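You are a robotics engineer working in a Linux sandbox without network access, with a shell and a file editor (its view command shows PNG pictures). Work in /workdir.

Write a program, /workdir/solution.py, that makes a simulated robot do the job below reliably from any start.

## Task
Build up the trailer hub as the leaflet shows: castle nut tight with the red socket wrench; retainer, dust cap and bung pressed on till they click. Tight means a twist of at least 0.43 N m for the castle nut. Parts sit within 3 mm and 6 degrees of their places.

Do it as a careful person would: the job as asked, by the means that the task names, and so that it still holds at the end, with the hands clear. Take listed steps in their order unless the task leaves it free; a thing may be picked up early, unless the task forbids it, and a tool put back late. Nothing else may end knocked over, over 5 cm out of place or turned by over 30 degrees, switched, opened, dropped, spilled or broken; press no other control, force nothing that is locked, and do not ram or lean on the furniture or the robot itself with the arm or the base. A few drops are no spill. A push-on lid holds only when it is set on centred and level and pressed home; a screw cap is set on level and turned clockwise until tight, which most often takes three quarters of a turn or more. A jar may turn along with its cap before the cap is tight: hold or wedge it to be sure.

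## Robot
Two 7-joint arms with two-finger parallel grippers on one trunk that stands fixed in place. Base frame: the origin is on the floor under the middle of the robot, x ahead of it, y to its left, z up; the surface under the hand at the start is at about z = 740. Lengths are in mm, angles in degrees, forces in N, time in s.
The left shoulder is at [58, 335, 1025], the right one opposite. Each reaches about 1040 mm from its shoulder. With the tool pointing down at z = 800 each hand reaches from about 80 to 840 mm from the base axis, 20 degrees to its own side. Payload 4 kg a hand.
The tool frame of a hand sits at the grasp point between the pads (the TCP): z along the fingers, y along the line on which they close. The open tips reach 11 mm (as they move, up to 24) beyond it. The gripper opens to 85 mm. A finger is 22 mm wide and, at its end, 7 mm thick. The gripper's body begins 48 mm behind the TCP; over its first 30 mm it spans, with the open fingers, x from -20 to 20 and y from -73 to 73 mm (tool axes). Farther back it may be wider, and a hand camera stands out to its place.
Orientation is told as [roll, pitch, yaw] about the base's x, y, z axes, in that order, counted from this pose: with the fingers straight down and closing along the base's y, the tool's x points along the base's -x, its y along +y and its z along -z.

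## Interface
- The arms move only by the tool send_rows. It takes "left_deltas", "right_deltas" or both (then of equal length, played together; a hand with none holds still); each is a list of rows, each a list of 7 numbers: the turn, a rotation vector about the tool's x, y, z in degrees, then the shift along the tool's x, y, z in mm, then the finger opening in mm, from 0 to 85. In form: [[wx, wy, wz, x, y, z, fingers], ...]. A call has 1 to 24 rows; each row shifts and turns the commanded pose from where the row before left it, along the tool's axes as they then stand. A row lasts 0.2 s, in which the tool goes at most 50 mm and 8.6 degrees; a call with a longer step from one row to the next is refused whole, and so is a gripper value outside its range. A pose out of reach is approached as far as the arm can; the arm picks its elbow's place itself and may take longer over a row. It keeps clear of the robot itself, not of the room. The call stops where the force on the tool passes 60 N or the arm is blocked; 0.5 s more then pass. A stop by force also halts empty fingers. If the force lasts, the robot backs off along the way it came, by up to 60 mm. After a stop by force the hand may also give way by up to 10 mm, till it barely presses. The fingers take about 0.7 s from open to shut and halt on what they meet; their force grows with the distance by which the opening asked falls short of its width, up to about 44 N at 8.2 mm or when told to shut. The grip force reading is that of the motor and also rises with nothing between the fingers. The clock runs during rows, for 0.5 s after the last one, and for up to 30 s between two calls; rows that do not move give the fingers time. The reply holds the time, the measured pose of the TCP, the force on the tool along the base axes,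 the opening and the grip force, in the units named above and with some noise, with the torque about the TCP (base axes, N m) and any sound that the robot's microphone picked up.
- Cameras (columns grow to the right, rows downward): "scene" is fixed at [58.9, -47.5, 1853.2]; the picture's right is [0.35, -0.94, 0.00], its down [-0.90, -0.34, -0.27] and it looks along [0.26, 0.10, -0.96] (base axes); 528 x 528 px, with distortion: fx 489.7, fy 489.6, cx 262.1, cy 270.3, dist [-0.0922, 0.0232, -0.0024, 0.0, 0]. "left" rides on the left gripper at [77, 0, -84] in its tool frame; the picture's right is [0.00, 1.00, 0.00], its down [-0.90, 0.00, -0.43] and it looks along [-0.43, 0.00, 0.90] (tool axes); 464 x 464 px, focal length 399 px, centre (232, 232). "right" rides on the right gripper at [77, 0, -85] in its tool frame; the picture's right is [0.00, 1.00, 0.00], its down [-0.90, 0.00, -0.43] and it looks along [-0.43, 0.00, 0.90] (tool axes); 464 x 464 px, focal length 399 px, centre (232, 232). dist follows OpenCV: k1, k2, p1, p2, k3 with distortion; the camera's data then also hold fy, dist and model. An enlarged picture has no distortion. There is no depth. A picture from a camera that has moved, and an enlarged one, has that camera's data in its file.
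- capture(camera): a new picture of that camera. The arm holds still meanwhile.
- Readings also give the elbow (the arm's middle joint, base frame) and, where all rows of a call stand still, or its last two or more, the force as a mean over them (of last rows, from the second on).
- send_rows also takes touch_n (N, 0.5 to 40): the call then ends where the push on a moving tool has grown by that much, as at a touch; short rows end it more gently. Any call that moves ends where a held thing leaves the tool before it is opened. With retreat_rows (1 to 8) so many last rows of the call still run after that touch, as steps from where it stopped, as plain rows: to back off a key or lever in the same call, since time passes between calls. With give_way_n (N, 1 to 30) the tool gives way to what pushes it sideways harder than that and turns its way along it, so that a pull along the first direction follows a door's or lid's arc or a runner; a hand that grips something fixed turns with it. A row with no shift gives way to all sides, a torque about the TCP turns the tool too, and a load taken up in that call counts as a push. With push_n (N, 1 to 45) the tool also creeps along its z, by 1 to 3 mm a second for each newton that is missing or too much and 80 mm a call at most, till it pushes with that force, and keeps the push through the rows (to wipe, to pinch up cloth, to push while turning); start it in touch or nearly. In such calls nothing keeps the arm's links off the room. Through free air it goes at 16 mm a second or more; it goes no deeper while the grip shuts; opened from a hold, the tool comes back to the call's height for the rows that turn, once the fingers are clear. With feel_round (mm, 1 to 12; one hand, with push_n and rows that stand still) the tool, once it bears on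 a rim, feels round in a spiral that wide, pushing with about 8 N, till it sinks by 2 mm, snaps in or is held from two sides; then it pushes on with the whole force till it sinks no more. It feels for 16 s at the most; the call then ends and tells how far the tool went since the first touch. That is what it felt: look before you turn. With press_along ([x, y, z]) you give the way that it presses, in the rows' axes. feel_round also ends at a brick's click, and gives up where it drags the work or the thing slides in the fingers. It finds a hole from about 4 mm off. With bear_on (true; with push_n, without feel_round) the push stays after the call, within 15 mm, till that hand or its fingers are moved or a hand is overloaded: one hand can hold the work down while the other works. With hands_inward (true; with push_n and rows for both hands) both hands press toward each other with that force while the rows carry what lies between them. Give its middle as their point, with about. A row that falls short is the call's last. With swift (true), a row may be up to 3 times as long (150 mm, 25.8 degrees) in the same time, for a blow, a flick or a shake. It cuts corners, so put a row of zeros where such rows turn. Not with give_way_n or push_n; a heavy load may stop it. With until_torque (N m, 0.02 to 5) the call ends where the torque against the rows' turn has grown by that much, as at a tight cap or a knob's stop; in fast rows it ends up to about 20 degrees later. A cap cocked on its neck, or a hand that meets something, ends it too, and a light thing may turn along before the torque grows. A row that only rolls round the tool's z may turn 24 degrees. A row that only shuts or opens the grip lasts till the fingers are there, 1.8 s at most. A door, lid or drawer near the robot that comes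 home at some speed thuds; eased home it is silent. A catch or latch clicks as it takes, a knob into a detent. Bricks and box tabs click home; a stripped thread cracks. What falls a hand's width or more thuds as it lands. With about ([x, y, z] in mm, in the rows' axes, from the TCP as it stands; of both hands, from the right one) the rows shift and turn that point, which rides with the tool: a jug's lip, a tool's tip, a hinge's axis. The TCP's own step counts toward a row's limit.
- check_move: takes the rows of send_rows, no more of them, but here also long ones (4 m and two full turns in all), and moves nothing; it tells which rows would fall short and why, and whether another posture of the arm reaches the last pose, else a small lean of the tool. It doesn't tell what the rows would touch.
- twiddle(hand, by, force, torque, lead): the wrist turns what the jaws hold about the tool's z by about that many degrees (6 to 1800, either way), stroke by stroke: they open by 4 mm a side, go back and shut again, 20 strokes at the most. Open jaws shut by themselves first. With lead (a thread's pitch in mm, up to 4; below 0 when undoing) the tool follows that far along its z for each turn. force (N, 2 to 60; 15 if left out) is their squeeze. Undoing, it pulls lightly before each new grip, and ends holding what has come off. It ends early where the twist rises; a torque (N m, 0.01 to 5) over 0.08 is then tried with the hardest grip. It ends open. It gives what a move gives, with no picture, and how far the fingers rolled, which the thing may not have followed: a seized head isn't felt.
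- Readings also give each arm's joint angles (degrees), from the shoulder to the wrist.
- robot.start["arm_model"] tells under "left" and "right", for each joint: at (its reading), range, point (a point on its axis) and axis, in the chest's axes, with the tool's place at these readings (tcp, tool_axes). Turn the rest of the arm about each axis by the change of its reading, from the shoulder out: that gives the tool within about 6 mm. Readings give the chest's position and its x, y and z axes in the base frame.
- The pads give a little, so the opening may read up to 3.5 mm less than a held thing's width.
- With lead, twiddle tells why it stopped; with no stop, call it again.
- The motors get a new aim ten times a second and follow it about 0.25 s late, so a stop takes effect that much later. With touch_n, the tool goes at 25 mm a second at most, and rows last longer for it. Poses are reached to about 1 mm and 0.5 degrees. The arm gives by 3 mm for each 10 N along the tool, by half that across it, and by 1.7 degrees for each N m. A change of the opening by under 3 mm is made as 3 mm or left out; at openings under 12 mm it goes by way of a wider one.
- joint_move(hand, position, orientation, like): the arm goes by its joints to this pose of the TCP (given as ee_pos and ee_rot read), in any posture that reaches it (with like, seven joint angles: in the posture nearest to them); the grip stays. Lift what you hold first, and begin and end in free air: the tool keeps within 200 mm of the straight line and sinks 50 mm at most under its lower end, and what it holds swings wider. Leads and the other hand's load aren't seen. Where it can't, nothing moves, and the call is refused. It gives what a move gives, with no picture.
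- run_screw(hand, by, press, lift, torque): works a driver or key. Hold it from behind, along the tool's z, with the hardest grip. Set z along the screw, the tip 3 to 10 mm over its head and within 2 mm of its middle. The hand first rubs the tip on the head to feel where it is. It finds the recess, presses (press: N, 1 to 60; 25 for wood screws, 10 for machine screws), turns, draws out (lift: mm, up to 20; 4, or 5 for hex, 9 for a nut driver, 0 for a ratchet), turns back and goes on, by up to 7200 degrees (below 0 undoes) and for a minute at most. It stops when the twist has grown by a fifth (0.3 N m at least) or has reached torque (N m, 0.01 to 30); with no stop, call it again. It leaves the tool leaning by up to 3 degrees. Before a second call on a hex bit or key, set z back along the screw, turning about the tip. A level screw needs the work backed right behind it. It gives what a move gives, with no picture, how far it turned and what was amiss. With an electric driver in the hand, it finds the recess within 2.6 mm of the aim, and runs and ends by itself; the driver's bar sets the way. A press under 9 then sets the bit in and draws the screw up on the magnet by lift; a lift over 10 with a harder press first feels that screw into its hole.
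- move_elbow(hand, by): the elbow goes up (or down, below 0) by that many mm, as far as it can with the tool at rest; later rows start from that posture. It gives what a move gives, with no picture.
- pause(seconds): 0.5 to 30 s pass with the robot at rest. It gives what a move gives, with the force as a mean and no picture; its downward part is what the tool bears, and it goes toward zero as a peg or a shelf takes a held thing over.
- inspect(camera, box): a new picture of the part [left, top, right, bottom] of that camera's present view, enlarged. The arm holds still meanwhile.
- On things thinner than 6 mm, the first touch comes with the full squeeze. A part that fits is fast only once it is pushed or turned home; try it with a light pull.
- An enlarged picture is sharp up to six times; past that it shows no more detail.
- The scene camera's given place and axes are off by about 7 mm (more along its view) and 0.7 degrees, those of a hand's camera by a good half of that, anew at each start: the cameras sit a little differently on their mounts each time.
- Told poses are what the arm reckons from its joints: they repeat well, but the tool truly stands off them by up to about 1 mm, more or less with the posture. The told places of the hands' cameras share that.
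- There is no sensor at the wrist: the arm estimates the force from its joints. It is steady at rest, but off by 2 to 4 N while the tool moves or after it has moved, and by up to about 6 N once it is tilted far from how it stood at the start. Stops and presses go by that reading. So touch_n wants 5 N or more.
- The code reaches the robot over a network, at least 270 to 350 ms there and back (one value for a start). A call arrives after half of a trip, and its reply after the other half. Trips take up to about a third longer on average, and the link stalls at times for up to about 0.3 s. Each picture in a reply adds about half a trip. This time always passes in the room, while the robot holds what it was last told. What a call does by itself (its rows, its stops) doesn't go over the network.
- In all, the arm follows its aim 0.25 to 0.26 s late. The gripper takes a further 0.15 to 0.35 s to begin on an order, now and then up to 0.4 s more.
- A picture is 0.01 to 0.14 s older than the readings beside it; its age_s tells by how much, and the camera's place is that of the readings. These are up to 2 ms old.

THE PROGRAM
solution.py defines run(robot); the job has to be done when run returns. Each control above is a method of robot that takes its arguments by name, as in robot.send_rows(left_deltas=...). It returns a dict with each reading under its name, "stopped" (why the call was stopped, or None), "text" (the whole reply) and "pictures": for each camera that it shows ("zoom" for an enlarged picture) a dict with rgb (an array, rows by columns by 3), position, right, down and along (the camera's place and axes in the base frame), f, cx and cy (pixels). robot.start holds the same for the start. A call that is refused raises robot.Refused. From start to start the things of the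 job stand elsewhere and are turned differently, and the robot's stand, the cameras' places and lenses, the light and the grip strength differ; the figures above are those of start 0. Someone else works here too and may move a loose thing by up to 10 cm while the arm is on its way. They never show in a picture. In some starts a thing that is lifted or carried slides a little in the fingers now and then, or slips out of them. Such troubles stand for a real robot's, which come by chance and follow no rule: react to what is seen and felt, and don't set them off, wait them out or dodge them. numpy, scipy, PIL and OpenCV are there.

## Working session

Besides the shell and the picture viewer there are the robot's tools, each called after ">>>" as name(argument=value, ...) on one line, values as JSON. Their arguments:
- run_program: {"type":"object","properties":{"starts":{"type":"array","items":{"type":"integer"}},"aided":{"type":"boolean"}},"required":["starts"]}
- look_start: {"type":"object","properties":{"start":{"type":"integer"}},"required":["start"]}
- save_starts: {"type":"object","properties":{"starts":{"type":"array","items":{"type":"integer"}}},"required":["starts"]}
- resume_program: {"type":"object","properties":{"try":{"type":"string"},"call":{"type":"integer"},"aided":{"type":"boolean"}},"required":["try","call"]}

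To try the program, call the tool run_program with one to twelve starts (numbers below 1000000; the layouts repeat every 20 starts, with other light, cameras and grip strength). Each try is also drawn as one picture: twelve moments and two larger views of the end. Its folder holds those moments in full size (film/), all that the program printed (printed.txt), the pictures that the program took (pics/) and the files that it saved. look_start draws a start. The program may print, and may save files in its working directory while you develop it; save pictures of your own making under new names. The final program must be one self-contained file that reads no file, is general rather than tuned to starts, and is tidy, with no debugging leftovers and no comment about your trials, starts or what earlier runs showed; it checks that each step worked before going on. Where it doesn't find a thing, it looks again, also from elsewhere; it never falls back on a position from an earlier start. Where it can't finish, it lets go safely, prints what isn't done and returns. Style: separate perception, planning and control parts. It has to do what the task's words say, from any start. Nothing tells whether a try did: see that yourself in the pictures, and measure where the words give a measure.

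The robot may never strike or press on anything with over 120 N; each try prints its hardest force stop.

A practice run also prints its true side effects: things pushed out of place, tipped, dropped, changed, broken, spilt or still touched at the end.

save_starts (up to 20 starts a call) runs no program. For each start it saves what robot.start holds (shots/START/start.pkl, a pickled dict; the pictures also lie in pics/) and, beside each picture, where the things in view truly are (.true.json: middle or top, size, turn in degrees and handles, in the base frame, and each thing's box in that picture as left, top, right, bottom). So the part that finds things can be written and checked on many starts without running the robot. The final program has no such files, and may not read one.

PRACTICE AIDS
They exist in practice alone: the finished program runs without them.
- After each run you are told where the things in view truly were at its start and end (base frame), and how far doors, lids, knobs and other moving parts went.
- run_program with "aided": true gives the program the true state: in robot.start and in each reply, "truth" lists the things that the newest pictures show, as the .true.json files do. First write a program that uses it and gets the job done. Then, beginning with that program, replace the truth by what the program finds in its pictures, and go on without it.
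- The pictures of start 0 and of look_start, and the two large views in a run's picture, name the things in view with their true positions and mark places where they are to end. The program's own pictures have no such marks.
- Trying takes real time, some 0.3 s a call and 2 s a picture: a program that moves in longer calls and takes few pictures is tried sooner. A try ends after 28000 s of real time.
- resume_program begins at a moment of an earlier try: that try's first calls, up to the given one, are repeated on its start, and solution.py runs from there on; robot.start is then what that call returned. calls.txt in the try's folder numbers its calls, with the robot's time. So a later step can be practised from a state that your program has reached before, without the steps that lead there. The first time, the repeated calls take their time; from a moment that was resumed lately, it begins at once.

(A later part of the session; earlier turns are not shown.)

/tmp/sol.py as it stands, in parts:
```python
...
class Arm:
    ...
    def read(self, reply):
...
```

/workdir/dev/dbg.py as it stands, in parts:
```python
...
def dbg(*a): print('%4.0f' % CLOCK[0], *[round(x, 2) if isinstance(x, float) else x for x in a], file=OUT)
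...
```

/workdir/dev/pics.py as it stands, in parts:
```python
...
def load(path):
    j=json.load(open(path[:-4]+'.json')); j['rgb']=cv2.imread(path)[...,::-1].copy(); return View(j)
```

```bash
cd /workdir; for s in 10; do echo "=== $s"; grep -A400 '== tighten' runs/043_start$s/dbg.txt | cut -c1-150 | grep -v 'fallen.*\] 0\.[0-4]' | grep -v '   fits\|   held' | head -110; done; grep -h -A12 '== fit the hub' runs/041_start2*/dbg.txt | head -30
```

```text
=== 10
 920 == tighten the castle nut and put the wrench back
 921   seen 0.92 over seat 1.3 tilt 0 e(0.2 1.6 -0.2 y-0 t0)
 921   grasp right [ 563.5 -200.   740. ] roll 129 lean 0.0 aside 0 gap 72
 927   grasp right [ 563.1 -200.6  740. ] roll 129 lean 0.0 aside 0 gap 72
 934   close 0.98 e(-0.2 1.7 0.0 y1 t0) moved [-0.2  0.3  0. ]
 942   gripped [-0.1 -0.4 -0.6] 34.7 [ 1.4 -1.3 -0.5]
 944   carry [805, 805, 805, 805, 817, 840, 840, 840, 840, 885, 915, 925, 945, 945]
 949   hold 0.89 [-0.5  1.3 -0.7] e(-1.0 0.8 0.5 y-0 t0)
 960   lowered 135.2 [  0.5  -0.5 -13.8] [ 0.7  0.1 -2.1]
 966    stop [428.5 100.1 900.3] [ 0.4 -0.9 -1.6] stopped in row 4 (right hand): it sank and bears again, or is held from two sides; the com
 968   felt 120.7 [ -1.9  -0.2 -28.3] [ 0.1 -0.4 -2.1]
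 977   turned -5.6 -0.06 0
 985   turned -24.5 0.05 0
 992   turned -43.8 0.03 0
 999   turned -62.6 0.11 0
1006   turned -81.4 0.04 0
1013   turned -100.7 -0.02 0
1021   turned -119.6 -0.05 0
1028   turned -138.6 -0.01 0
1035   turned -157.6 -0.03 0
1042   turned -176.5 -0.09 0
1049   turned -195.6 -0.12 0
1057   turned -214.4 0.02 0
1064   turned -233.4 0.03 0
1071   turned -252.1 0.18 0
1079   turned -270.7 0.16 0
1085   turned -281.2 0.31 0
1086   eased -279.9 -0.03 [ 2.5  0.7 -4.6]
1088   hold 0.86 [-0.3 -1.2  0.3] e(0.2 0.7 0.3 y0 t1)
1088   carry [945, 945, 945, 945, 945, 945, 945, 945, 945, 945, 945, 945, 945, 945]
1098   hold 0.92 [ 1.6  0.9 -0.7] e(-2.0 0.8 1.1 y0 t0)
1107   lowered 133.7 [ -0.1  -0.1 -15.3] [-0.2  0.8 -2.3]
1120    stop [431.3 100.5 912.4] [-0.6 -0.8 -3.4] stopped in row 4 (right hand): it sank and bears again, or is held from two sides; the com
1121   felt 133.3 [ -0.3  -0.3 -15.8] [-0.2 -0.5 -3.5]
1129    stop [430.5  98.5 912.5] [ 1.7 -1.2 -2.7] stopped in row 4 (right hand): it sank and bears again, or is held from two sides; the com
1130   felt 133.0 [ -1.3  -2.  -16.1] [ 1.9 -0.6 -2.6]
1131   hold 0.92 [-0.1  0.5 -0.1] e(-1.9 1.0 0.3 y0 t0)
1140   lowered 133.5 [ -0.3  -0.3 -15.5] [ 0.4 -0.9 -1.9]
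1154    stop [428.8  99.  912.6] [ 0.  -0.8 -2.4] stopped in row 4 (right hand): it sank and bears again, or is held from two sides; the com
1156   felt 133.1 [ -2.4  -1.3 -15.9] [ 0.5 -0.5 -2.6]
1174   felt 133.6 [ -4.4  -1.3 -15.4] [ 1.4 -0.7 -2.3]
1176   hold 0.85 [-0.3 -0.5 -0.8] e(-1.6 0.7 1.4 y0 t0)
1182   lowered 134.0 [  0.   -0.1 -15. ] [ 1.9  0.1 -3.4]
1192    stop [431.  100.9 911.7] [ 1.6  1.6 -2.6] stopped in row 4 (right hand): it sank and bears again, or is held from two sides; the com
1194   felt 133.4 [ -0.1   0.2 -15.7] [ 1.5  1.2 -2.4]
1213   felt 133.7 [  2.    0.  -15.4] [ 1.6  0.  -2.8]
1214   carry [945, 945, 935, 910, 885, 860, 840, 840, 840, 835, 800, 800, 800, 800]
1219   hold 0.8 [ 1.4 -1.7 -0.1] e(0.8 3.4 0.6 y1 t2)
1225   set down 1.2 [ 2.5 -0.5 -2.6]
1233   seen 0.88 over seat -0.8 tilt 0 e(-0.2 1.8 -0.3 y0 t0)
1233   grasp right [ 562.8 -200.3  740. ] roll 129 lean 0.0 aside 0 gap 72
1238   grasp right [ 562.5 -200.5  740. ] roll 130 lean 0.0 aside 0 gap 72
1245   close 0.98 e(0.4 1.4 0.0 y-0 t0) moved [-0.2 -0.1  0. ]
1257   gripped [ 0.  -0.1  0.1] 34.7 [ 3.3 -1.   0.6]
1258   carry [805, 805, 805, 805, 805, 840, 840, 840, 840, 864, 915, 925, 945, 945]
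1260 DROP red socket wrench r 320 h 24
1260   SLIPPED [ 553.8 -147.8  804.8] 43.9
1266   fallen? [ 529.8 -141.3  750. ] 0.99 55 740 e(0.6 2.3 1.8 y0 t55)
1266   grasp right [ 561.8 -172.9  754.3] roll 98 lean 0.0 aside 0 gap 55
1282   close 0.61 e(-0.7 3.1 1.8 y0 t55) moved [-1.4  0.8  0. ]
1287   missed
1294   fallen? [ 529.2 -143.4  750. ] 0.99 55 740 e(0.7 2.4 1.8 y0 t55)
1294   grasp right [ 561.9 -172.8  754.3] roll 98 lean 0.0 aside 0 gap 55
1310   close 0.6 e(-0.4 3.0 1.8 y0 t55) moved [-1.2  0.6  0. ]
1315   missed
1323   fallen? [ 529.5 -143.5  750. ] 1.02 55 740 e(0.8 2.2 1.8 y0 t55)
1333   fallen? [ 572.  -156.4  750. ] 0.81 55 740 e(0.1 2.2 1.8 y0 t55)
1347   fallen? [ 553.9 -110.7  750. ] 0.94 55 740 e(0.2 1.7 1.8 y0 t55)
1362   fallen? [ 535.  -123.5  750. ] 0.92 55 740 e(0.7 1.3 1.8 y0 t55)
1370   fallen? [ 551.7 -120.9  750. ] 0.94 55 740 e(0.1 2.2 1.8 y0 t55)
1398   fallen? [ 529.2 -142.9  750. ] 1.01 55 740 e(0.7 2.3 1.8 y0 t55)
1398   grasp right [ 561.8 -172.9  754.3] roll 98 lean 0.0 aside 0 gap 55
1415   close 0.63 e(-0.8 2.7 1.8 y0 t55) moved [-1.5  0.4  0. ]
1421   missed
1428   fallen? [ 529.2 -143.4  750. ] 0.98 55 740 e(0.7 2.3 1.8 y0 t55)
1428   grasp right [ 561.8 -172.9  754.3] roll 98 lean 0.0 aside 0 gap 55
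1445   close 0.62 e(-0.7 2.7 1.8 y0 t55) moved [-1.4  0.4  0. ]
1451   missed
1458   fallen? [ 529.7 -143.3  750. ] 0.95 55 740 e(0.7 2.1 1.8 y0 t55)
1468   fallen? [ 571.3 -155.6  750. ] 0.81 55 740 e(-0.3 2.2 1.8 y0 t55)
1483   fallen? [ 553.9 -110.7  750. ] 0.88 55 740 e(0.0 1.6 1.8 y0 t55)
1498   fallen? [ 536.1 -144.4  750. ] 0.99 55 740 e(0.9 1.5 1.8 y0 t55)
1506   fallen? [ 553.2 -147.6  750. ] 1.05 55 740 e(0.6 2.6 1.8 y0 t55)
1542   fallen? [ 528.7 -143.1  750. ] 0.96 55 740 e(0.8 2.0 1.8 y0 t55)
1542   grasp right [ 561.9 -173.2  754.3] roll 98 lean 0.0 aside 0 gap 56
1560   close 0.63 e(-0.7 2.7 1.8 y0 t55) moved [-1.5  0.7  0. ]
1566   missed
1573   fallen? [ 529.4 -143.7  750. ] 0.97 55 740 e(0.5 2.1 1.8 y0 t55)
1573   grasp right [ 561.7 -173.2  754.3] roll 98 lean 0.0 aside 0 gap 56
1589   close 0.6 e(-0.6 2.8 1.8 y0 t55) moved [-1.2  0.7  0. ]
1596   missed
1604   fallen? [ 529.  -144.1  750. ] 0.99 55 740 e(0.7 1.9 1.8 y0 t55)
1614   fallen? [ 571.9 -156.6  750. ] 0.82 55 740 e(-0.1 1.7 1.8 y0 t55)
1629   fallen? [ 553.8 -111.3  750. ] 0.88 55 740 e(0.2 1.2 1.8 y0 t55)
1644   fallen? [ 541.  -133.3  750. ] 0.91 55 740 e(0.9 1.2 1.8 y0 t55)
1677   fallen? [ 529.4 -144.4  750. ] 0.96 55 740 e(0.9 1.8 1.8 y0 t55)
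1677   grasp right [ 562.1 -173.5  754.3] roll 98 lean 0.0 aside 0 gap 56
1692   close 0.61 e(-0.4 2.4 1.8 y0 t55) moved [-1.4  0.6  0. ]
1698   missed
1705   fallen? [ 529.5 -144.1  750. ] 1.02 55 740 e(0.9 1.6 1.8 y0 t55)
1705   grasp right [ 562.1 -173.7  754.3] roll 98 lean 0.0 aside 0 gap 56
1722   close 0.59 e(-0.4 2.5 1.8 y0 t55) moved [-1.3  0.9  0. ]
1730   missed
1738   fallen? [ 529.5 -143.5  750. ] 0.99 55 740 e(0.9 1.6 1.8 y0 t55)
1749   fallen? [ 572.1 -156.9  750. ] 0.81 55 740 e(0.1 1.8 1.8 y0 t55)
1763   fallen? [ 553.6 -111.5  750. ] 0.94 55 740 e(0.2 0.8 1.8 y0 t55)
1778   fallen? [ 534.9 -123.8  750. ] 0.91 55 740 e(0.7 0.7 1.8 y0 t55)
1787   fallen? [ 551.8 -121.1  750. ] 0.92 55 740 e(0.3 1.7 1.8 y0 t55)
1811   fallen? [ 529.3 -144.8  750. ] 0.98 55 740 e(0.8 1.4 1.8 y0 t55)
1811   grasp right [ 562.  -173.8  754.3] roll 98 lean 0.0 aside 0 gap 56
 255 == fit the hub casting
 255   grasp left [425.8 383.4 740. ] roll 143 lean 0.0 aside 0 gap 90
 259   grasp left [424.9 385.5 740. ] roll 145 lean 0.0 aside 0 gap 93
 267   close 0.88 e(0.6 -0.8 0.0 y-0 t0) moved [ 0.6 -0.4  0. ]
 284   gripped [ 0.3  0.2 -0.1] 56.4 [ 1.8 -0.2 -1.2]
 285   carry [825, 825, 825, 825, 825, 825, 825, 825, 845, 899, 970, 970, 970, 970]
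 290    held [-0.4  0.2 -1.2] 0.91 swung [-0.6  0.2 -1.2] 0.9 ang 0.1
 290   hold 0.91 [-0.4  0.2 -1.2] e(0.2 -0.5 0.8 y-0 t0)
 305   lowered 51.3 [  0.3   0.  -97.7] [ 1.8 -2.4 -5. ]
 310   seen 0.96 over seat -0.7 tilt 0 e(-0.4 -0.7 -0.7 y0 t0)
 325    pressed [429.7  48.9 882. ] [-2.2  1.  18.1] 44.4 False
 327   left 0.2
 330   seen 0.95 over seat -0.7 tilt 0 e(-0.3 -0.4 -0.7 y0 t0)
```

```bash
cd /workdir; for d in runs/041_* runs/043_*; do echo "$d: $(awk '/== tighten/{f=1} /== fit the nut ret/{f=0} f && /lowered|felt/{printf "%s %s; ", $2, $3} f && /eased/{printf "| "}' $d/dbg.txt)"; done
```

```text
runs/041_start10: lowered 135.1; felt 119.6; | lowered 131.4; felt 118.1; 
runs/041_start11: lowered 134.9; felt 120.3; | lowered 133.2; felt 119.1; | 
runs/041_start12: lowered 134.5; felt 118.3; | lowered 129.4; felt 115.5; | 
runs/041_start13: lowered 121.1; | lowered 133.8; felt 119.7; | 
runs/041_start14: lowered 134.1; felt 119.9; | 
runs/041_start15: lowered 135.1; felt 121.1; | lowered 133.4; felt 119.6; | 
runs/041_start16: lowered 134.4; felt 119.8; | lowered 132.5; felt 118.6; | 
runs/041_start17: lowered 135.0; felt 120.7; | lowered 132.4; felt 120.1; | 
runs/041_start18: lowered 134.7; felt 119.5; | lowered 127.7; | 
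runs/041_start2: lowered 132.7; felt 118.3; | lowered 133.1; felt 119.4; | 
runs/041_start5: 
runs/041_start6: lowered 135.3; felt 120.0; | lowered 120.0; | 
runs/043_start0: lowered 133.8; felt 117.3; | lowered 133.4; felt 119.7; | 
runs/043_start1: 
runs/043_start10: lowered 135.2; felt 120.7; | lowered 133.7; felt 133.3; felt 133.0; lowered 133.5; felt 133.1; felt 133.6; lowered 134.0; felt 133.4; felt 133.7; 
runs/043_start12: 
runs/043_start13: lowered 136.3; felt 121.1; | lowered 134.1; felt 120.1; | 
runs/043_start19: 
runs/043_start3: lowered 120.3; | 
runs/043_start4: 
runs/043_start5: lowered 120.8; | lowered 133.8; felt 121.4; | 
runs/043_start7: lowered 134.5; felt 118.1; | lowered 133.7; felt 120.8; | 
runs/043_start8: lowered 134.4; felt 113.6; | lowered 132.6; felt 118.5; | 
runs/043_start9: lowered 135.1; felt 120.6; | lowered 134.2; felt 120.4; | 
```

```bash
cd /workdir; cat > /tmp/nuty.py <<'E'
import pickle,glob,re,sys
for d in sorted(glob.glob('runs/041_*')+glob.glob('runs/043_*')):
    try: L=pickle.load(open(d+'/log.pkl','rb'))
    except Exception as e: continue
    txt=open(d+'/dbg.txt').read()
    ev=[(float(m[1]),float(m[2])) for m in re.finditer(r'^ *(\d+) +eased (\S+)',txt,re.M)]
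    out=[]
    for t,y in ev:
        tw=[m for m in re.finditer(r'^ *(\d+) +turned (\S+) (\S+)',txt,re.M) if float(m[1])<=t][-1][3]
        nxt=[l for l in L if l[4]>=t and l[0]=='locate_held'][:2]
        s=''
        for l in nxt:
            T=l[3]; n=T.get('castle nut'); w=T.get('red socket wrench')
            s+=' [t%d nut-wrench %.1f]'%(l[4],((n['yaw']-w['yaw']+30)%60-30))
        out.append('tw %s'%tw+s)
    print(d[5:],out)
E
python3 /tmp/nuty.py
```

```text
041_start10 ['tw -0.06 [t810 nut-wrench -1.0] [t821 nut-wrench 2.0]']
041_start11 ['tw 0.22 [t791 nut-wrench 0.0] [t802 nut-wrench 4.0]', 'tw 0.95 [t901 nut-wrench -2.0] [t906 nut-wrench -27.0]']
041_start12 ['tw -0.05 [t838 nut-wrench 0.0] [t848 nut-wrench 2.0]', 'tw 1.06 [t1006 nut-wrench -2.0] [t1012 nut-wrench -9.0]']
041_start13 ['tw -0.05 [t1075 nut-wrench 0.0] [t1086 nut-wrench 3.0]', 'tw 0.94 [t1205 nut-wrench -1.0] [t1211 nut-wrench -14.0]']
041_start14 ['tw 0.9 [t893 nut-wrench -1.0] [t902 nut-wrench -3.0]']
041_start15 ['tw 0.09 [t909 nut-wrench 0.0] [t919 nut-wrench 6.0]', 'tw 0.9 [t987 nut-wrench -1.0] [t996 nut-wrench 28.0]']
041_start16 ['tw 0.04 [t879 nut-wrench 1.0] [t890 nut-wrench 3.0]', 'tw 0.99 [t1004 nut-wrench -1.0] [t1008 nut-wrench 5.0]']
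041_start17 ['tw 0.22 [t843 nut-wrench 1.0] [t854 nut-wrench 3.0]', 'tw 0.91 [t960 nut-wrench -1.0] [t969 nut-wrench -12.0]']
041_start18 ['tw 0.31 [t828 nut-wrench 1.0] [t838 nut-wrench 3.0]', 'tw 0.94 [t902 nut-wrench -1.0] [t908 nut-wrench -17.0]']
041_start2 ['tw 0.08 [t867 nut-wrench 1.0] [t878 nut-wrench 4.0]', 'tw 0.9 [t974 nut-wrench -2.0] [t1018 nut-wrench -14.0]']
041_start5 []
041_start6 ['tw 0.09 [t802 nut-wrench 0.0] [t812 nut-wrench 3.0]', 'tw 1.02 [t937 nut-wrench -2.0] [t943 nut-wrench -19.0]']
043_start0 ['tw 0.1 [t1317 nut-wrench 1.0] [t1328 nut-wrench 4.0]', 'tw 0.93 [t1439 nut-wrench -2.0]']
043_start1 []
043_start10 ['tw 0.31 [t1087 nut-wrench 1.0] [t1097 nut-wrench 11.0]']
043_start12 []
043_start13 ['tw 0.02 [t1234 nut-wrench 0.0] [t1244 nut-wrench 1.0]', 'tw 0.93 [t1422 nut-wrench 0.0] [t1490 nut-wrench -24.0]']
043_start19 []
043_start3 ['tw 0.93 [t1195 nut-wrench -3.0] [t1282 nut-wrench -3.0]']
043_start4 []
043_start5 ['tw 0.12 [t1403 nut-wrench 1.0] [t1414 nut-wrench 8.0]', 'tw 0.97 [t1547 nut-wrench -2.0]']
043_start7 ['tw -0.03 [t917 nut-wrench 1.0] [t927 nut-wrench 1.0]', 'tw 0.94 [t972 nut-wrench 0.0]']
043_start8 ['tw 0.13 [t1147 nut-wrench 2.0] [t1158 nut-wrench 2.0]', 'tw 0.94 [t1247 nut-wrench -2.0] [t1256 nut-wrench -18.0]']
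043_start9 ['tw 0.0 [t1199 nut-wrench 1.0] [t1210 nut-wrench 3.0]', 'tw 0.96 [t1407 nut-wrench -1.0] [t1506 nut-wrench -4.0]']
```

```bash
cd /workdir; for s in 0 3 5 7 8 9; do echo "=== $s"; grep -B7 -A1 'left the tool' runs/043_start$s/dbg.txt | cut -c1-130 | grep -v '   fits\|   held'; done
```

```text
=== 0
  62 axis right [480.7 149.9 740. ] -0.51
  90    calib [ 0.1  2.4  0.2  0.   0.2  0.1 -0.6 -0.   0.4] [0.96, 0.99, 0.95, 0.92, 0.96, 1.0] [array([ 0.1, -0.1]), array([ 0.,
  90 axis left [480.1 150.  740. ] -0.16
  90 == fit the grease seal
  90   grasp left [605.2 181.1 740. ] roll 160 lean 0.0 aside 0 gap 18
  95   grasp left [604.3 178.3 740. ] roll 170 lean 0.0 aside 0 gap 17
 106   close 0.91 e(0.3 0.1 0.0 t0) moved [-0.  -0.2  0. ]
 118    stop [604.4 177.8 763.2] [-0.2 -0.4  1.5] stopped in row 1 (left hand): the held thing left the tool; the commanded pose i
 118   gripped [ 0.1 -0.3  0.7] 38.8 [-0.2 -0.4  1.5]
 120   carry [795, 795, 805, 805, 820, 858, 897, 927, 930, 930, 930, 930, 930, 930]
 123   hold 0.81 [ 0.9  0.4 -0.3] e(0.2 -0.7 -0.1 t0)
 130   lowered 74.9 [ -0.5   0.6 -74.1] [ 0.4 -0.3  0.7]
 136   seen 0.74 over seat 5.0 tilt 6 e(0.7 0.3 0.5 t6)
 160    pressed [476.4 150.7 822.4] [-5.6  3.3 48.4] 37.5 False
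 162    stop [476.4 151.3 831.5] [-0.2  1.5  1.2] stopped in row 4 (left hand): the held thing left the tool; the commanded pose i
 164   left -1.1
--
 507   gripped [0.8 0.1 1.8] 42.5 [-1.4 -0.3  2.9]
 509   carry [785, 785, 785, 785, 785, 785, 794, 820, 820, 845, 852, 920, 930, 930]
 514   hold 0.96 [-0.4  0.1 -0.1] e(0.5 -0.5 0.3 t0)
 523   lowered 74.8 [ -0.3   0.1 -74.2] [-1.  -0.2  0.3]
 528   seen 0.74 over seat 15.0 tilt 0 e(0.2 0.2 -1.0 t0)
 548    pressed [480.1 149.3 836.6] [-3.7  2.9 47.4] 27.3 False
 550    stop [478.1 150.  842.5] [-1.1  1.6  0.4] stopped in row 4 (left hand): the held thing left the tool; the commanded pose i
 552   left -0.5
=== 3
 115   carry [785, 785, 785, 785, 795, 795, 795, 828, 880, 924, 930, 930, 930, 930]
 118 DROP grease seal r 87 h 62
 118   SLIPPED [470.7  -3.8 923. ] 56.9
 123   fallen? [430.3  10.9 750. ] 1.05 0 740 e(0.8 -0.6 0.0 t0)
 123   grasp right [433.8   7.4 740. ] roll 40 lean 0.0 aside 3 gap 10
 146   close 0.72 e(-0.5 0.8 0.0 t0) moved [-1.4  1.3  0. ]
 156    stop [429.3   8.3 763.1] [-1.2  0.6 -0.2] stopped in row 1 (right hand): the held thing left the tool; the commanded pose 
 156   gripped [-0.2 -0.3  0.6] 39.1 [-1.2  0.6 -0.2]
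--
 166   seen 0.43 over seat -12.8 tilt 0 e(74.7 -10.0 29.7 t19)
 170   seen 0.43 over seat -12.8 tilt 0 e(74.8 -10.0 29.7 t19)
 176   fallen? [445.2   8.2 750. ] 0.85 21 740 e(-0.6 1.5 0.5 t19)
 176   grasp right [452.8   9.4 748.7] roll 45 lean 0.0 aside 0 gap -8
 190   close 0.53 e(-0.9 1.9 0.5 t19) moved [-0.4  0.8  0. ]
 201   gripped [ 0.6 -0.5  6. ] 38.4 [-6.1 -3.5 21.9]
 202    stop [451.4   9.  771.6] [-1.3 -0.2 -0.3] stopped in row 1 (right hand): the held thing left the tool; the commanded pose 
 202   SLIPPED [451.4   9.  771.6] 37.9
 211   fallen? [445.5   4.1 750. ] 0.95 20 740 e(-0.5 -0.4 1.1 t18)
 211   grasp right [450.8   8.5 748.3] roll 43 lean 0.0 aside 6 gap -4
 225   close 0.74 e(-0.5 0.7 1.1 t18) moved [-0.   1.3  0. ]
 232   gripped [0.3 0.6 1.1] 37.2 [-1.8  0.7  2.7]
 233   carry [805, 897, 865, 819, 800, 790, 800, 800, 800, 800, 790, 790, 790, 790]
 241    stop [ 441.1 -402.9  790. ] [-1.6 -0.5  0.6] stopped in row 5 (right hand): the held thing left the tool; the commanded po
 241   SLIPPED [ 441.1 -402.9  790. ] 36.8
--
 334   close 0.8 e(-1.0 2.1 -20.0 t90) moved [-0.   0.3  0. ]
 343   gripped [ 0.3 -0.2  1. ] 38.9 [0.6 0.9 4. ]
 344   carry [785, 785, 785, 785, 785, 800, 800, 800, 800, 785, 795, 845, 930, 930]
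 352   hold 0.81 [ 2.2 -0.4 -1.3] e(0.6 1.2 1.3 t180)
 363   lowered 74.8 [ -0.8  -1.2 -74.2] [-0.7  2.2 -1.5]
 369   seen 0.74 over seat 5.1 tilt 9 e(0.3 0.8 0.5 t174)
 391    stop [529.1  -1.1 821.2] [-5.9 -2.3  6.5] stopped in row 1 (right hand): the held thing left the tool; the commanded pose 
 391    pressed [529.1  -1.1 821.2] [-5.9 -2.3  6.5] 35.2 False
--
 427   gripped [-0.2  0.1  2.1] 42.4 [ 0.2 -0.3  2.8]
 429   carry [785, 785, 785, 785, 787, 795, 795, 795, 838, 889, 930, 930, 930, 930]
 432   hold 0.95 [ 0.3  0.  -0.2] e(0.9 0.4 0.5 t0)
 441   lowered 74.9 [  0.   -0.  -74.1] [-0.1 -0.3 -1.4]
 446   seen 0.73 over seat 17.4 tilt 0 e(1.0 0.1 1.4 t0)
 469    pressed [530.6  -0.9 837.4] [-3.1  3.1 44.5] 26.4 False
 471    stop [530.1   0.8 848.9] [0.5 0.  0.4] stopped in row 6 (left hand): the held thing left the tool; the commanded pose is n
 473   left 0.3
--
1539   gripped [0.7 0.3 0.5] 25.2 [-0.9  3.1  1.1]
1548   set down 3.0 [-1.4  0.7  1.5]
1560   fallen? [ 501. -262.  750.] 0.85 90 740 e(-1.3 -0.1 0.0 t90)
1560   tip right 90 roll 132 -36.0 90.0
1573   close 0.74 e(-1.2 -1.2 0.0 t90) moved [ 0.1 -1.1  0. ]
1580   gripped [-0.2  0.1 -0.2] 24.8 [1.8 1.5 0.6]
1583    stop [ 503.6 -260.4  789.5] [-2.   0.4 -0.8] stopped in row 11 (right hand): the held thing left the tool; the commanded p
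1583   SLIPPED [ 503.6 -260.4  789.5] 21.6
=== 5
 123   SLIPPED [432.1  -0.  926.7] 57.7
 126   seen 0.43 over seat -0.2 tilt 28 e(59.7 -106.5 49.9 t0)
 130   seen 0.44 over seat 0.2 tilt 28 e(59.8 -106.6 50.2 t0)
 137   fallen? [365.7 114.5 750. ] 0.86 0 740 e(2.0 2.0 0.0 t0)
 137   grasp left [371. 109. 740.] roll 110 lean 0.0 aside 0 gap 12
 150   close 0.86 e(0.5 0.2 0.0 t0) moved [-1.5 -1.9  0. ]
 162    stop [369.2 106.9 763.4] [ 0.2 -0.2  1. ] stopped in row 1 (left hand): the held thing left the tool; the commanded pose i
 162   gripped [-0.3 -0.3  0.9] 38.8 [ 0.2 -0.2  1. ]
--
 234   gripped [ 0.  -0.3  1.7] 42.8 [ 1.4 -1.3  4.5]
 236   carry [785, 785, 785, 785, 785, 785, 785, 785, 790, 795, 805, 861, 930, 930]
 241   hold 0.99 [ 0.3  0.5 -0.5] e(1.0 0.3 0.6 t0)
 253   lowered 74.8 [  0.2  -0.5 -74.2] [ 0.5 -0.9  1.1]
 258   seen 0.77 over seat 15.3 tilt 0 e(1.5 0.6 -0.7 t0)
 281    pressed [431.1  -0.8 837.1] [-1.6  2.2 46.1] 27.3 False
 283    stop [430.    1.1 848.9] [ 1.5 -0.9 -1.8] stopped in row 5 (left hand): the held thing left the tool; the commanded pose i
 285   left 0.0
--
 812   gripped [ 0.4  0.4 -0. ] 27.6 [ 0.2 -0.1  1.4]
 821   set down 8.5 [ 1.6 -0.9 -0.7]
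 833   fallen? [ 439.6 -373.   750. ] 0.86 0 740 e(0.5 1.1 -0.0 y-0 t0)
 833   grasp right [ 440.5 -373.9  740. ] roll 181 lean 0.0 aside 0 gap 34
 845   close 0.94 e(0.8 0.5 -0.0 y-1 t0) moved [ 0.3 -0.6  0. ]
 854   gripped [0.4 0.  0.3] 23.9 [-1.4  0.  -0.2]
 856    stop [ 440.9 -374.2  790.7] [ 0.6 -1.1 -0.4] stopped in row 3 (right hand): the held thing left the tool; the commanded po
 856   SLIPPED [ 440.9 -374.2  790.7] 0.0
=== 7
=== 8
  64 axis right [531.1 -51.6 740. ] 0.16
  92    calib [-2.6 -0.8 -4.2 -0.1  0.1 -0.2 -1.2  0.7 -0. ] [0.99, 0.99, 0.85, 1.0, 1.0, 1.0] [array([0. , 0.2]), array([-0.2,  0
  92 axis left [530. -51. 740.] 0.15
  92 == fit the grease seal
  92   grasp left [393.3 388.3 740. ] roll 180 lean 0.0 aside 0 gap 100
  98   grasp left [394.  390.4 740. ] roll 180 lean 0.0 aside 0 gap 101
 109   close 0.7 e(0.2 -0.3 0.0 t0) moved [-0.9  0.3  0. ]
 117    stop [392.8 391.2 762.7] [1.5 1.1 0.9] stopped in row 1 (left hand): the held thing left the tool; the commanded pose is n
 117   gripped [-0.4  0.5  0.2] 38.4 [1.5 1.1 0.9]
 118   carry [785, 785, 785, 785, 785, 785, 785, 785, 785, 785, 785, 795, 923, 930]
 122 DROP grease seal r 298 h 22
 122   SLIPPED [446.1 189.6 784.6] 57.4
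 127   fallen? [412.8 234.  750. ] 1.06 0 740 e(0.4 -0.4 0.0 t0)
 127   grasp left [419.4 230.6 740. ] roll 180 lean 0.0 aside 0 gap 49
 140   close 0.74 e(0.9 -0.2 0.0 t0) moved [0.5 0.2 0. ]
 153    stop [419.8 230.9 762.9] [ 0.8  0.1 -0.9] stopped in row 1 (left hand): the held thing left the tool; the commanded pose i
 153   gripped [-0.1  0.1  0.4] 38.8 [ 0.8  0.1 -0.9]
 154   carry [785, 785, 785, 785, 785, 785, 785, 785, 785, 785, 785, 795, 901, 930]
 162   hold 0.84 [-1.4  0.5  1.4] e(-0.6 0.5 -1.3 t0)
 174   lowered 73.1 [ -0.3  -0.4 -75.9] [ 2.4  0.4 -0.8]
 179   seen 0.72 over seat 3.0 tilt 0 e(-0.9 0.4 -2.5 t6)
 203    pressed [525.2 -47.3 822.3] [-2.1  0.8 45.9] 37.2 False
 205    stop [527.2 -48.3 832.5] [ 2.2  0.5 -3. ] stopped in row 5 (left hand): the held thing left the tool; the commanded pose i
 207   left -1.2
--
 230   gripped [0.1 0.1 1.6] 42.9 [ 0.3 -1.8  0.9]
 231   carry [785, 785, 785, 785, 785, 785, 785, 792, 795, 842, 925, 930, 930, 930]
 236   hold 0.98 [-0.5  0.4  0.4] e(-0.2 0.0 0.4 t0)
 248   lowered 75.1 [ -0.1   0.4 -73.9] [ 0.9  0.8 -1.3]
 253   seen 0.76 over seat 13.0 tilt 0 e(0.3 -0.5 -2.0 t3)
 277    pressed [530.1 -50.3 837.1] [ 0.   2.1 43.4] 27.4 False
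 279    stop [529.3 -50.5 849.8] [ 1.7 -0.5 -1.1] stopped in row 6 (left hand): the held thing left the tool; the commanded pose i
 281   left 0.0
=== 9
 115   gripped [ 0.4 -0.7  0.8] 37.1 [-1.1  0.1  2.8]
 116   carry [785, 785, 785, 785, 810, 810, 810, 835, 888, 930, 930, 930, 930, 930]
 119   hold 0.81 [ 1.2  0.8 -0.9] e(0.8 -1.0 1.1 t0)
 131   lowered 74.4 [ -0.9   0.5 -74.6] [-0.1  0.1  1.1]
 136   seen 0.69 over seat 7.8 tilt 0 e(1.6 -0.9 2.3 t4)
 160    pressed [527.5 -97.8 822.2] [-4.9  3.8 46.3] 37.4 False
 162    stop [527.6 -97.5 834. ] [-0.8 -0.5  1.7] stopped in row 5 (left hand): the held thing left the tool; the commanded pose i
 164   left -1.3
--
 284   gripped [-0.2 -0.4  1.6] 42.9 [-1.1  0.7  3.5]
 286   carry [785, 795, 810, 810, 810, 810, 842, 887, 920, 930, 930, 930, 930, 930]
 289   hold 0.98 [ 0.6 -0.1 -0.1] e(0.0 -1.1 0.3 t0)
 300   lowered 75.0 [  0.5   0.3 -74. ] [-0.4 -2.4  1.1]
 305   seen 0.71 over seat 15.9 tilt 0 e(0.7 0.1 -0.1 t0)
 326    pressed [ 530.7 -100.3  836.8] [-6.3  3.2 44.9] 26.9 False
 328    stop [529.2 -99.2 849.7] [-0.7  0.8  0.6] stopped in row 6 (left hand): the held thing left the tool; the commanded pose i
 329   left -0.3
--
 397   gripped [0.1 0.1 0.3] 56.6 [-1.1 -0.5  1.5]
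 398   carry [825, 825, 825, 825, 825, 825, 835, 845, 902, 960, 970, 970, 970, 970]
 403   hold 0.42 [ 6.9 -1.  17.9] e(4.9 0.3 4.6 y9 t0)
 411   lowered 72.3 [  0.8   0.2 -76.7] [ 0.1 -0.4 -4. ]
 430   felt 72.5 [ -0.8  -0.2 -76.5] [ 1.   0.4 -2.9]
 448   felt 72.5 [  1.6   0.9 -76.5] [-1.4 -2.  -2.9]
 451    stop [532.4 -99.5 947.7] [-0.5  0.5  0.3] stopped in row 8 (left hand): the held thing left the tool; the commanded pose i
 451   SLIPPED [532.4 -99.5 947.7] 0.8
--
 477   seen 0.94 over seat -0.2 tilt 0 e(0.1 -0.5 -0.2 y-0 t0)
 477 == fit the small bearing
 477   grasp left [367.7 249.4 740. ] roll 180 lean 0.0 aside 0 gap 204
 483   grasp left [373. 248. 740.] roll 180 lean 0.0 aside 0 gap 201
 493   close 1.0 e(0.9 -0.3 0.5 t0) moved [-0.1 -0.3  0. ]
 502   gripped [ 0.1 -0.1  0. ] 38.6 [ 0.1 -0.1  3. ]
 503   carry [795, 795, 795, 795, 795, 795, 795, 795, 795, 795, 875, 915, 935, 935]
 505    stop [415.9 203.1 795. ] [-1.2  1.   0.9] stopped in row 5 (left hand): the held thing left the tool; the commanded pose i
 505   SLIPPED [415.9 203.1 795. ] 0.0
--
 532   gripped [-0.1 -0.1  0. ] 37.8 [-0.7  0.3  1. ]
 533   carry [795, 795, 795, 795, 795, 795, 795, 795, 795, 805, 875, 915, 935, 935]
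 539   hold 0.89 [0.3 0.2 0.1] e(0.8 -0.6 0.2 t0)
 549   lowered 112.6 [ -0.1  -0.4 -36.4] [-0.5 -0.3  1.9]
 554   seen 0.94 over seat 10.7 tilt 0 e(0.3 -0.3 0.2 t0)
 570    pressed [ 530.  -100.   881.1] [-2.5  3.7 46.9] 17.6 False
 572    stop [530.8 -99.  891.6] [-0.9  0.5  0.3] stopped in row 6 (left hand): the held thing left the tool; the commanded pose i
 573   left 1.0
```

```bash
cd /workdir; for s in 0 1 3 4 5 7 8 9 10 12 13 19; do echo "=== $s"; grep 'DROP\|  tip \|missed\|fallen.*\] \(0\.[89]\|1\.\)' runs/043_start$s/dbg.txt | awk '/DROP/{printf "\n%s: ", $0} /tip/{printf "tip(%s) ", $4} /missed/{printf "MISS "} /fallen/{printf "%s ", $NF}' | cut -c1-200; echo; done
```

```text
=== 0

 204 DROP large bearing r 21 h 168: t180) 
 259 DROP large bearing r 202 h 24: t180) t180) tip(180) t108) t108) tip(107) t0) 
 646 DROP small bearing r 120 h 49: t0) 
 787 DROP castle nut r 174 h 59: t0) 
1028 DROP red socket wrench r 153 h 94: t98) t98) tip(98) t0) 

=== 1
MISS 
 142 DROP grease seal r 328 h 22: t0) 
 456 DROP spindle washer r 75 h 138: MISS MISS t90) MISS t90) MISS t90) MISS t90) t90) t90) t90) MISS t90) t90) MISS t90) MISS t90) t90) t90) MISS t90) MISS t90) MISS MISS 

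=== 3

 118 DROP grease seal r 87 h 62: t0) 
 163 DROP grease seal r 5 h 167: t19) t18) tip(90) t90) MISS 
 584 DROP small bearing r 75 h 122: t72) t72) tip(72) t0) 
1202 DROP red socket wrench r 301 h 23: t0) tip(55) t0) 
1444 DROP rubber bung r 61 h 177: t180) 
1502 DROP rubber bung r 278 h 21: t180) tip(180) t90) tip(90) t0) 

=== 4

 117 DROP grease seal r 31 h 167: MISS MISS MISS MISS MISS MISS MISS MISS 

=== 5

 123 DROP grease seal r 31 h 167: t0) 
 311 DROP hub casting r 134 h 40: t0) 
 541 DROP castle nut r 15 h 165: t90) t90) MISS t90) MISS t90) t90) t90) t90) t90) t90) t90) MISS t90) t90) tip(90) t0) t0) 
 888 DROP castle nut r 166 h 25: t0) 
1133 DROP red socket wrench r 121 h 134: t98) t98) tip(98) t0) 
1552 DROP red socket wrench r 155 h 35: t55) MISS t55) MISS t55) t55) t55) t55) t55) MISS t55) MISS t55) t55) t55) t55) t55) MISS t55) MISS t55) t55) t55) t55) t55) MISS t55) MISS t55) t55) t55) t55) 

=== 7

 121 DROP grease seal r 31 h 167: t180) 
 379 DROP small bearing r 266 h 24: t0) 
 535 DROP castle nut r 83 h 105: t0) 

=== 8

 122 DROP grease seal r 298 h 22: t0) 
 384 DROP small bearing r 148 h 24: t0) 
 492 DROP spindle washer r 81 h 134: MISS t0) 
 571 DROP spindle washer r 66 h 142: t180) 
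 954 DROP red socket wrench r 267 h 24: t0) 
1302 DROP nut retainer r 226 h 24: t0) 
1396 DROP dust cap r 120 h 100: t0) 
1428 DROP dust cap r 102 h 126: t0) t180) tip(180) t95) tip(95) t0) 
1612 DROP dust cap r 165 h 24: t0) 
1710 DROP rubber bung r 392 h 21: t180) t180) tip(180) t90) tip(90) t0) 

=== 9
MISS 
 213 DROP large bearing r 138 h 22: t0) 
 250 DROP large bearing r 137 h 31: t0) 
 359 DROP hub casting r 308 h 20: t0) t0) 
 606 DROP spindle washer r 81 h 135: t19) t0) 
 757 DROP castle nut r 122 h 50: t0) 
 794 DROP castle nut r 120 h 20: t0) 
1413 DROP red socket wrench r 302 h 21: t0) 
1464 DROP red socket wrench r 299 h 24: t0) 
1603 DROP dust cap r 39 h 164: t0) 
1680 DROP dust cap r 57 h 104: t0) t180) tip(180) t95) tip(95) t0) 

=== 10

 197 DROP large bearing r 137 h 23: t0) 
 373 DROP small bearing r 84 h 134: t72) t72) tip(72) t0) 
 499 DROP small bearing r 115 h 89: t0) 
 658 DROP castle nut r 156 h 24: t0) 
 696 DROP castle nut r 145 h 20: t0) 
1260 DROP red socket wrench r 320 h 24: t55) MISS t55) MISS t55) t55) t55) t55) t55) t55) MISS t55) MISS t55) t55) t55) t55) t55) t55) MISS t55) MISS t55) t55) t55) t55) t55) MISS t55) MISS t55) t55) 

=== 12

 124 DROP grease seal r 101 h 38: t0) 
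 434 DROP spindle washer r 79 h 134: t159) MISS t159) MISS t159) t159) t159) MISS t159) t159) MISS t159) t159) t159) t159) MISS t159) t159) t159) t159) t159) t159) t159) t159) t159) t159) t159) t159) 

=== 13

 119 DROP grease seal r 87 h 63: t15) t0) 
 353 DROP hub casting r 256 h 25: t0) 
 456 DROP small bearing r 74 h 143: t180) t180) tip(180) t0) 
 590 DROP small bearing r 97 h 105: t0) 
 698 DROP spindle washer r 114 h 92: t0) 
 807 DROP castle nut r 193 h 20: t0) 
 846 DROP castle nut r 41 h 165: t0) 
1428 DROP red socket wrench r 252 h 23: t0) 
1528 DROP nut retainer r 104 h 110: t0) 
1564 DROP nut retainer r 66 h 145: 
1722 DROP nut retainer r 146 h 24: t94) t94) MISS MISS MISS MISS 

=== 19

 122 DROP grease seal r 98 h 42: t0) 
 298 DROP hub casting r 221 h 20: t0) 
 330 DROP hub casting r 99 h 161: tip(180) MISS t0) tip(180) t180) tip(180) MISS tip(180) tip(180) t180) tip(180) tip(180) tip(103) MISS tip(102) MISS tip(102) MISS 
```

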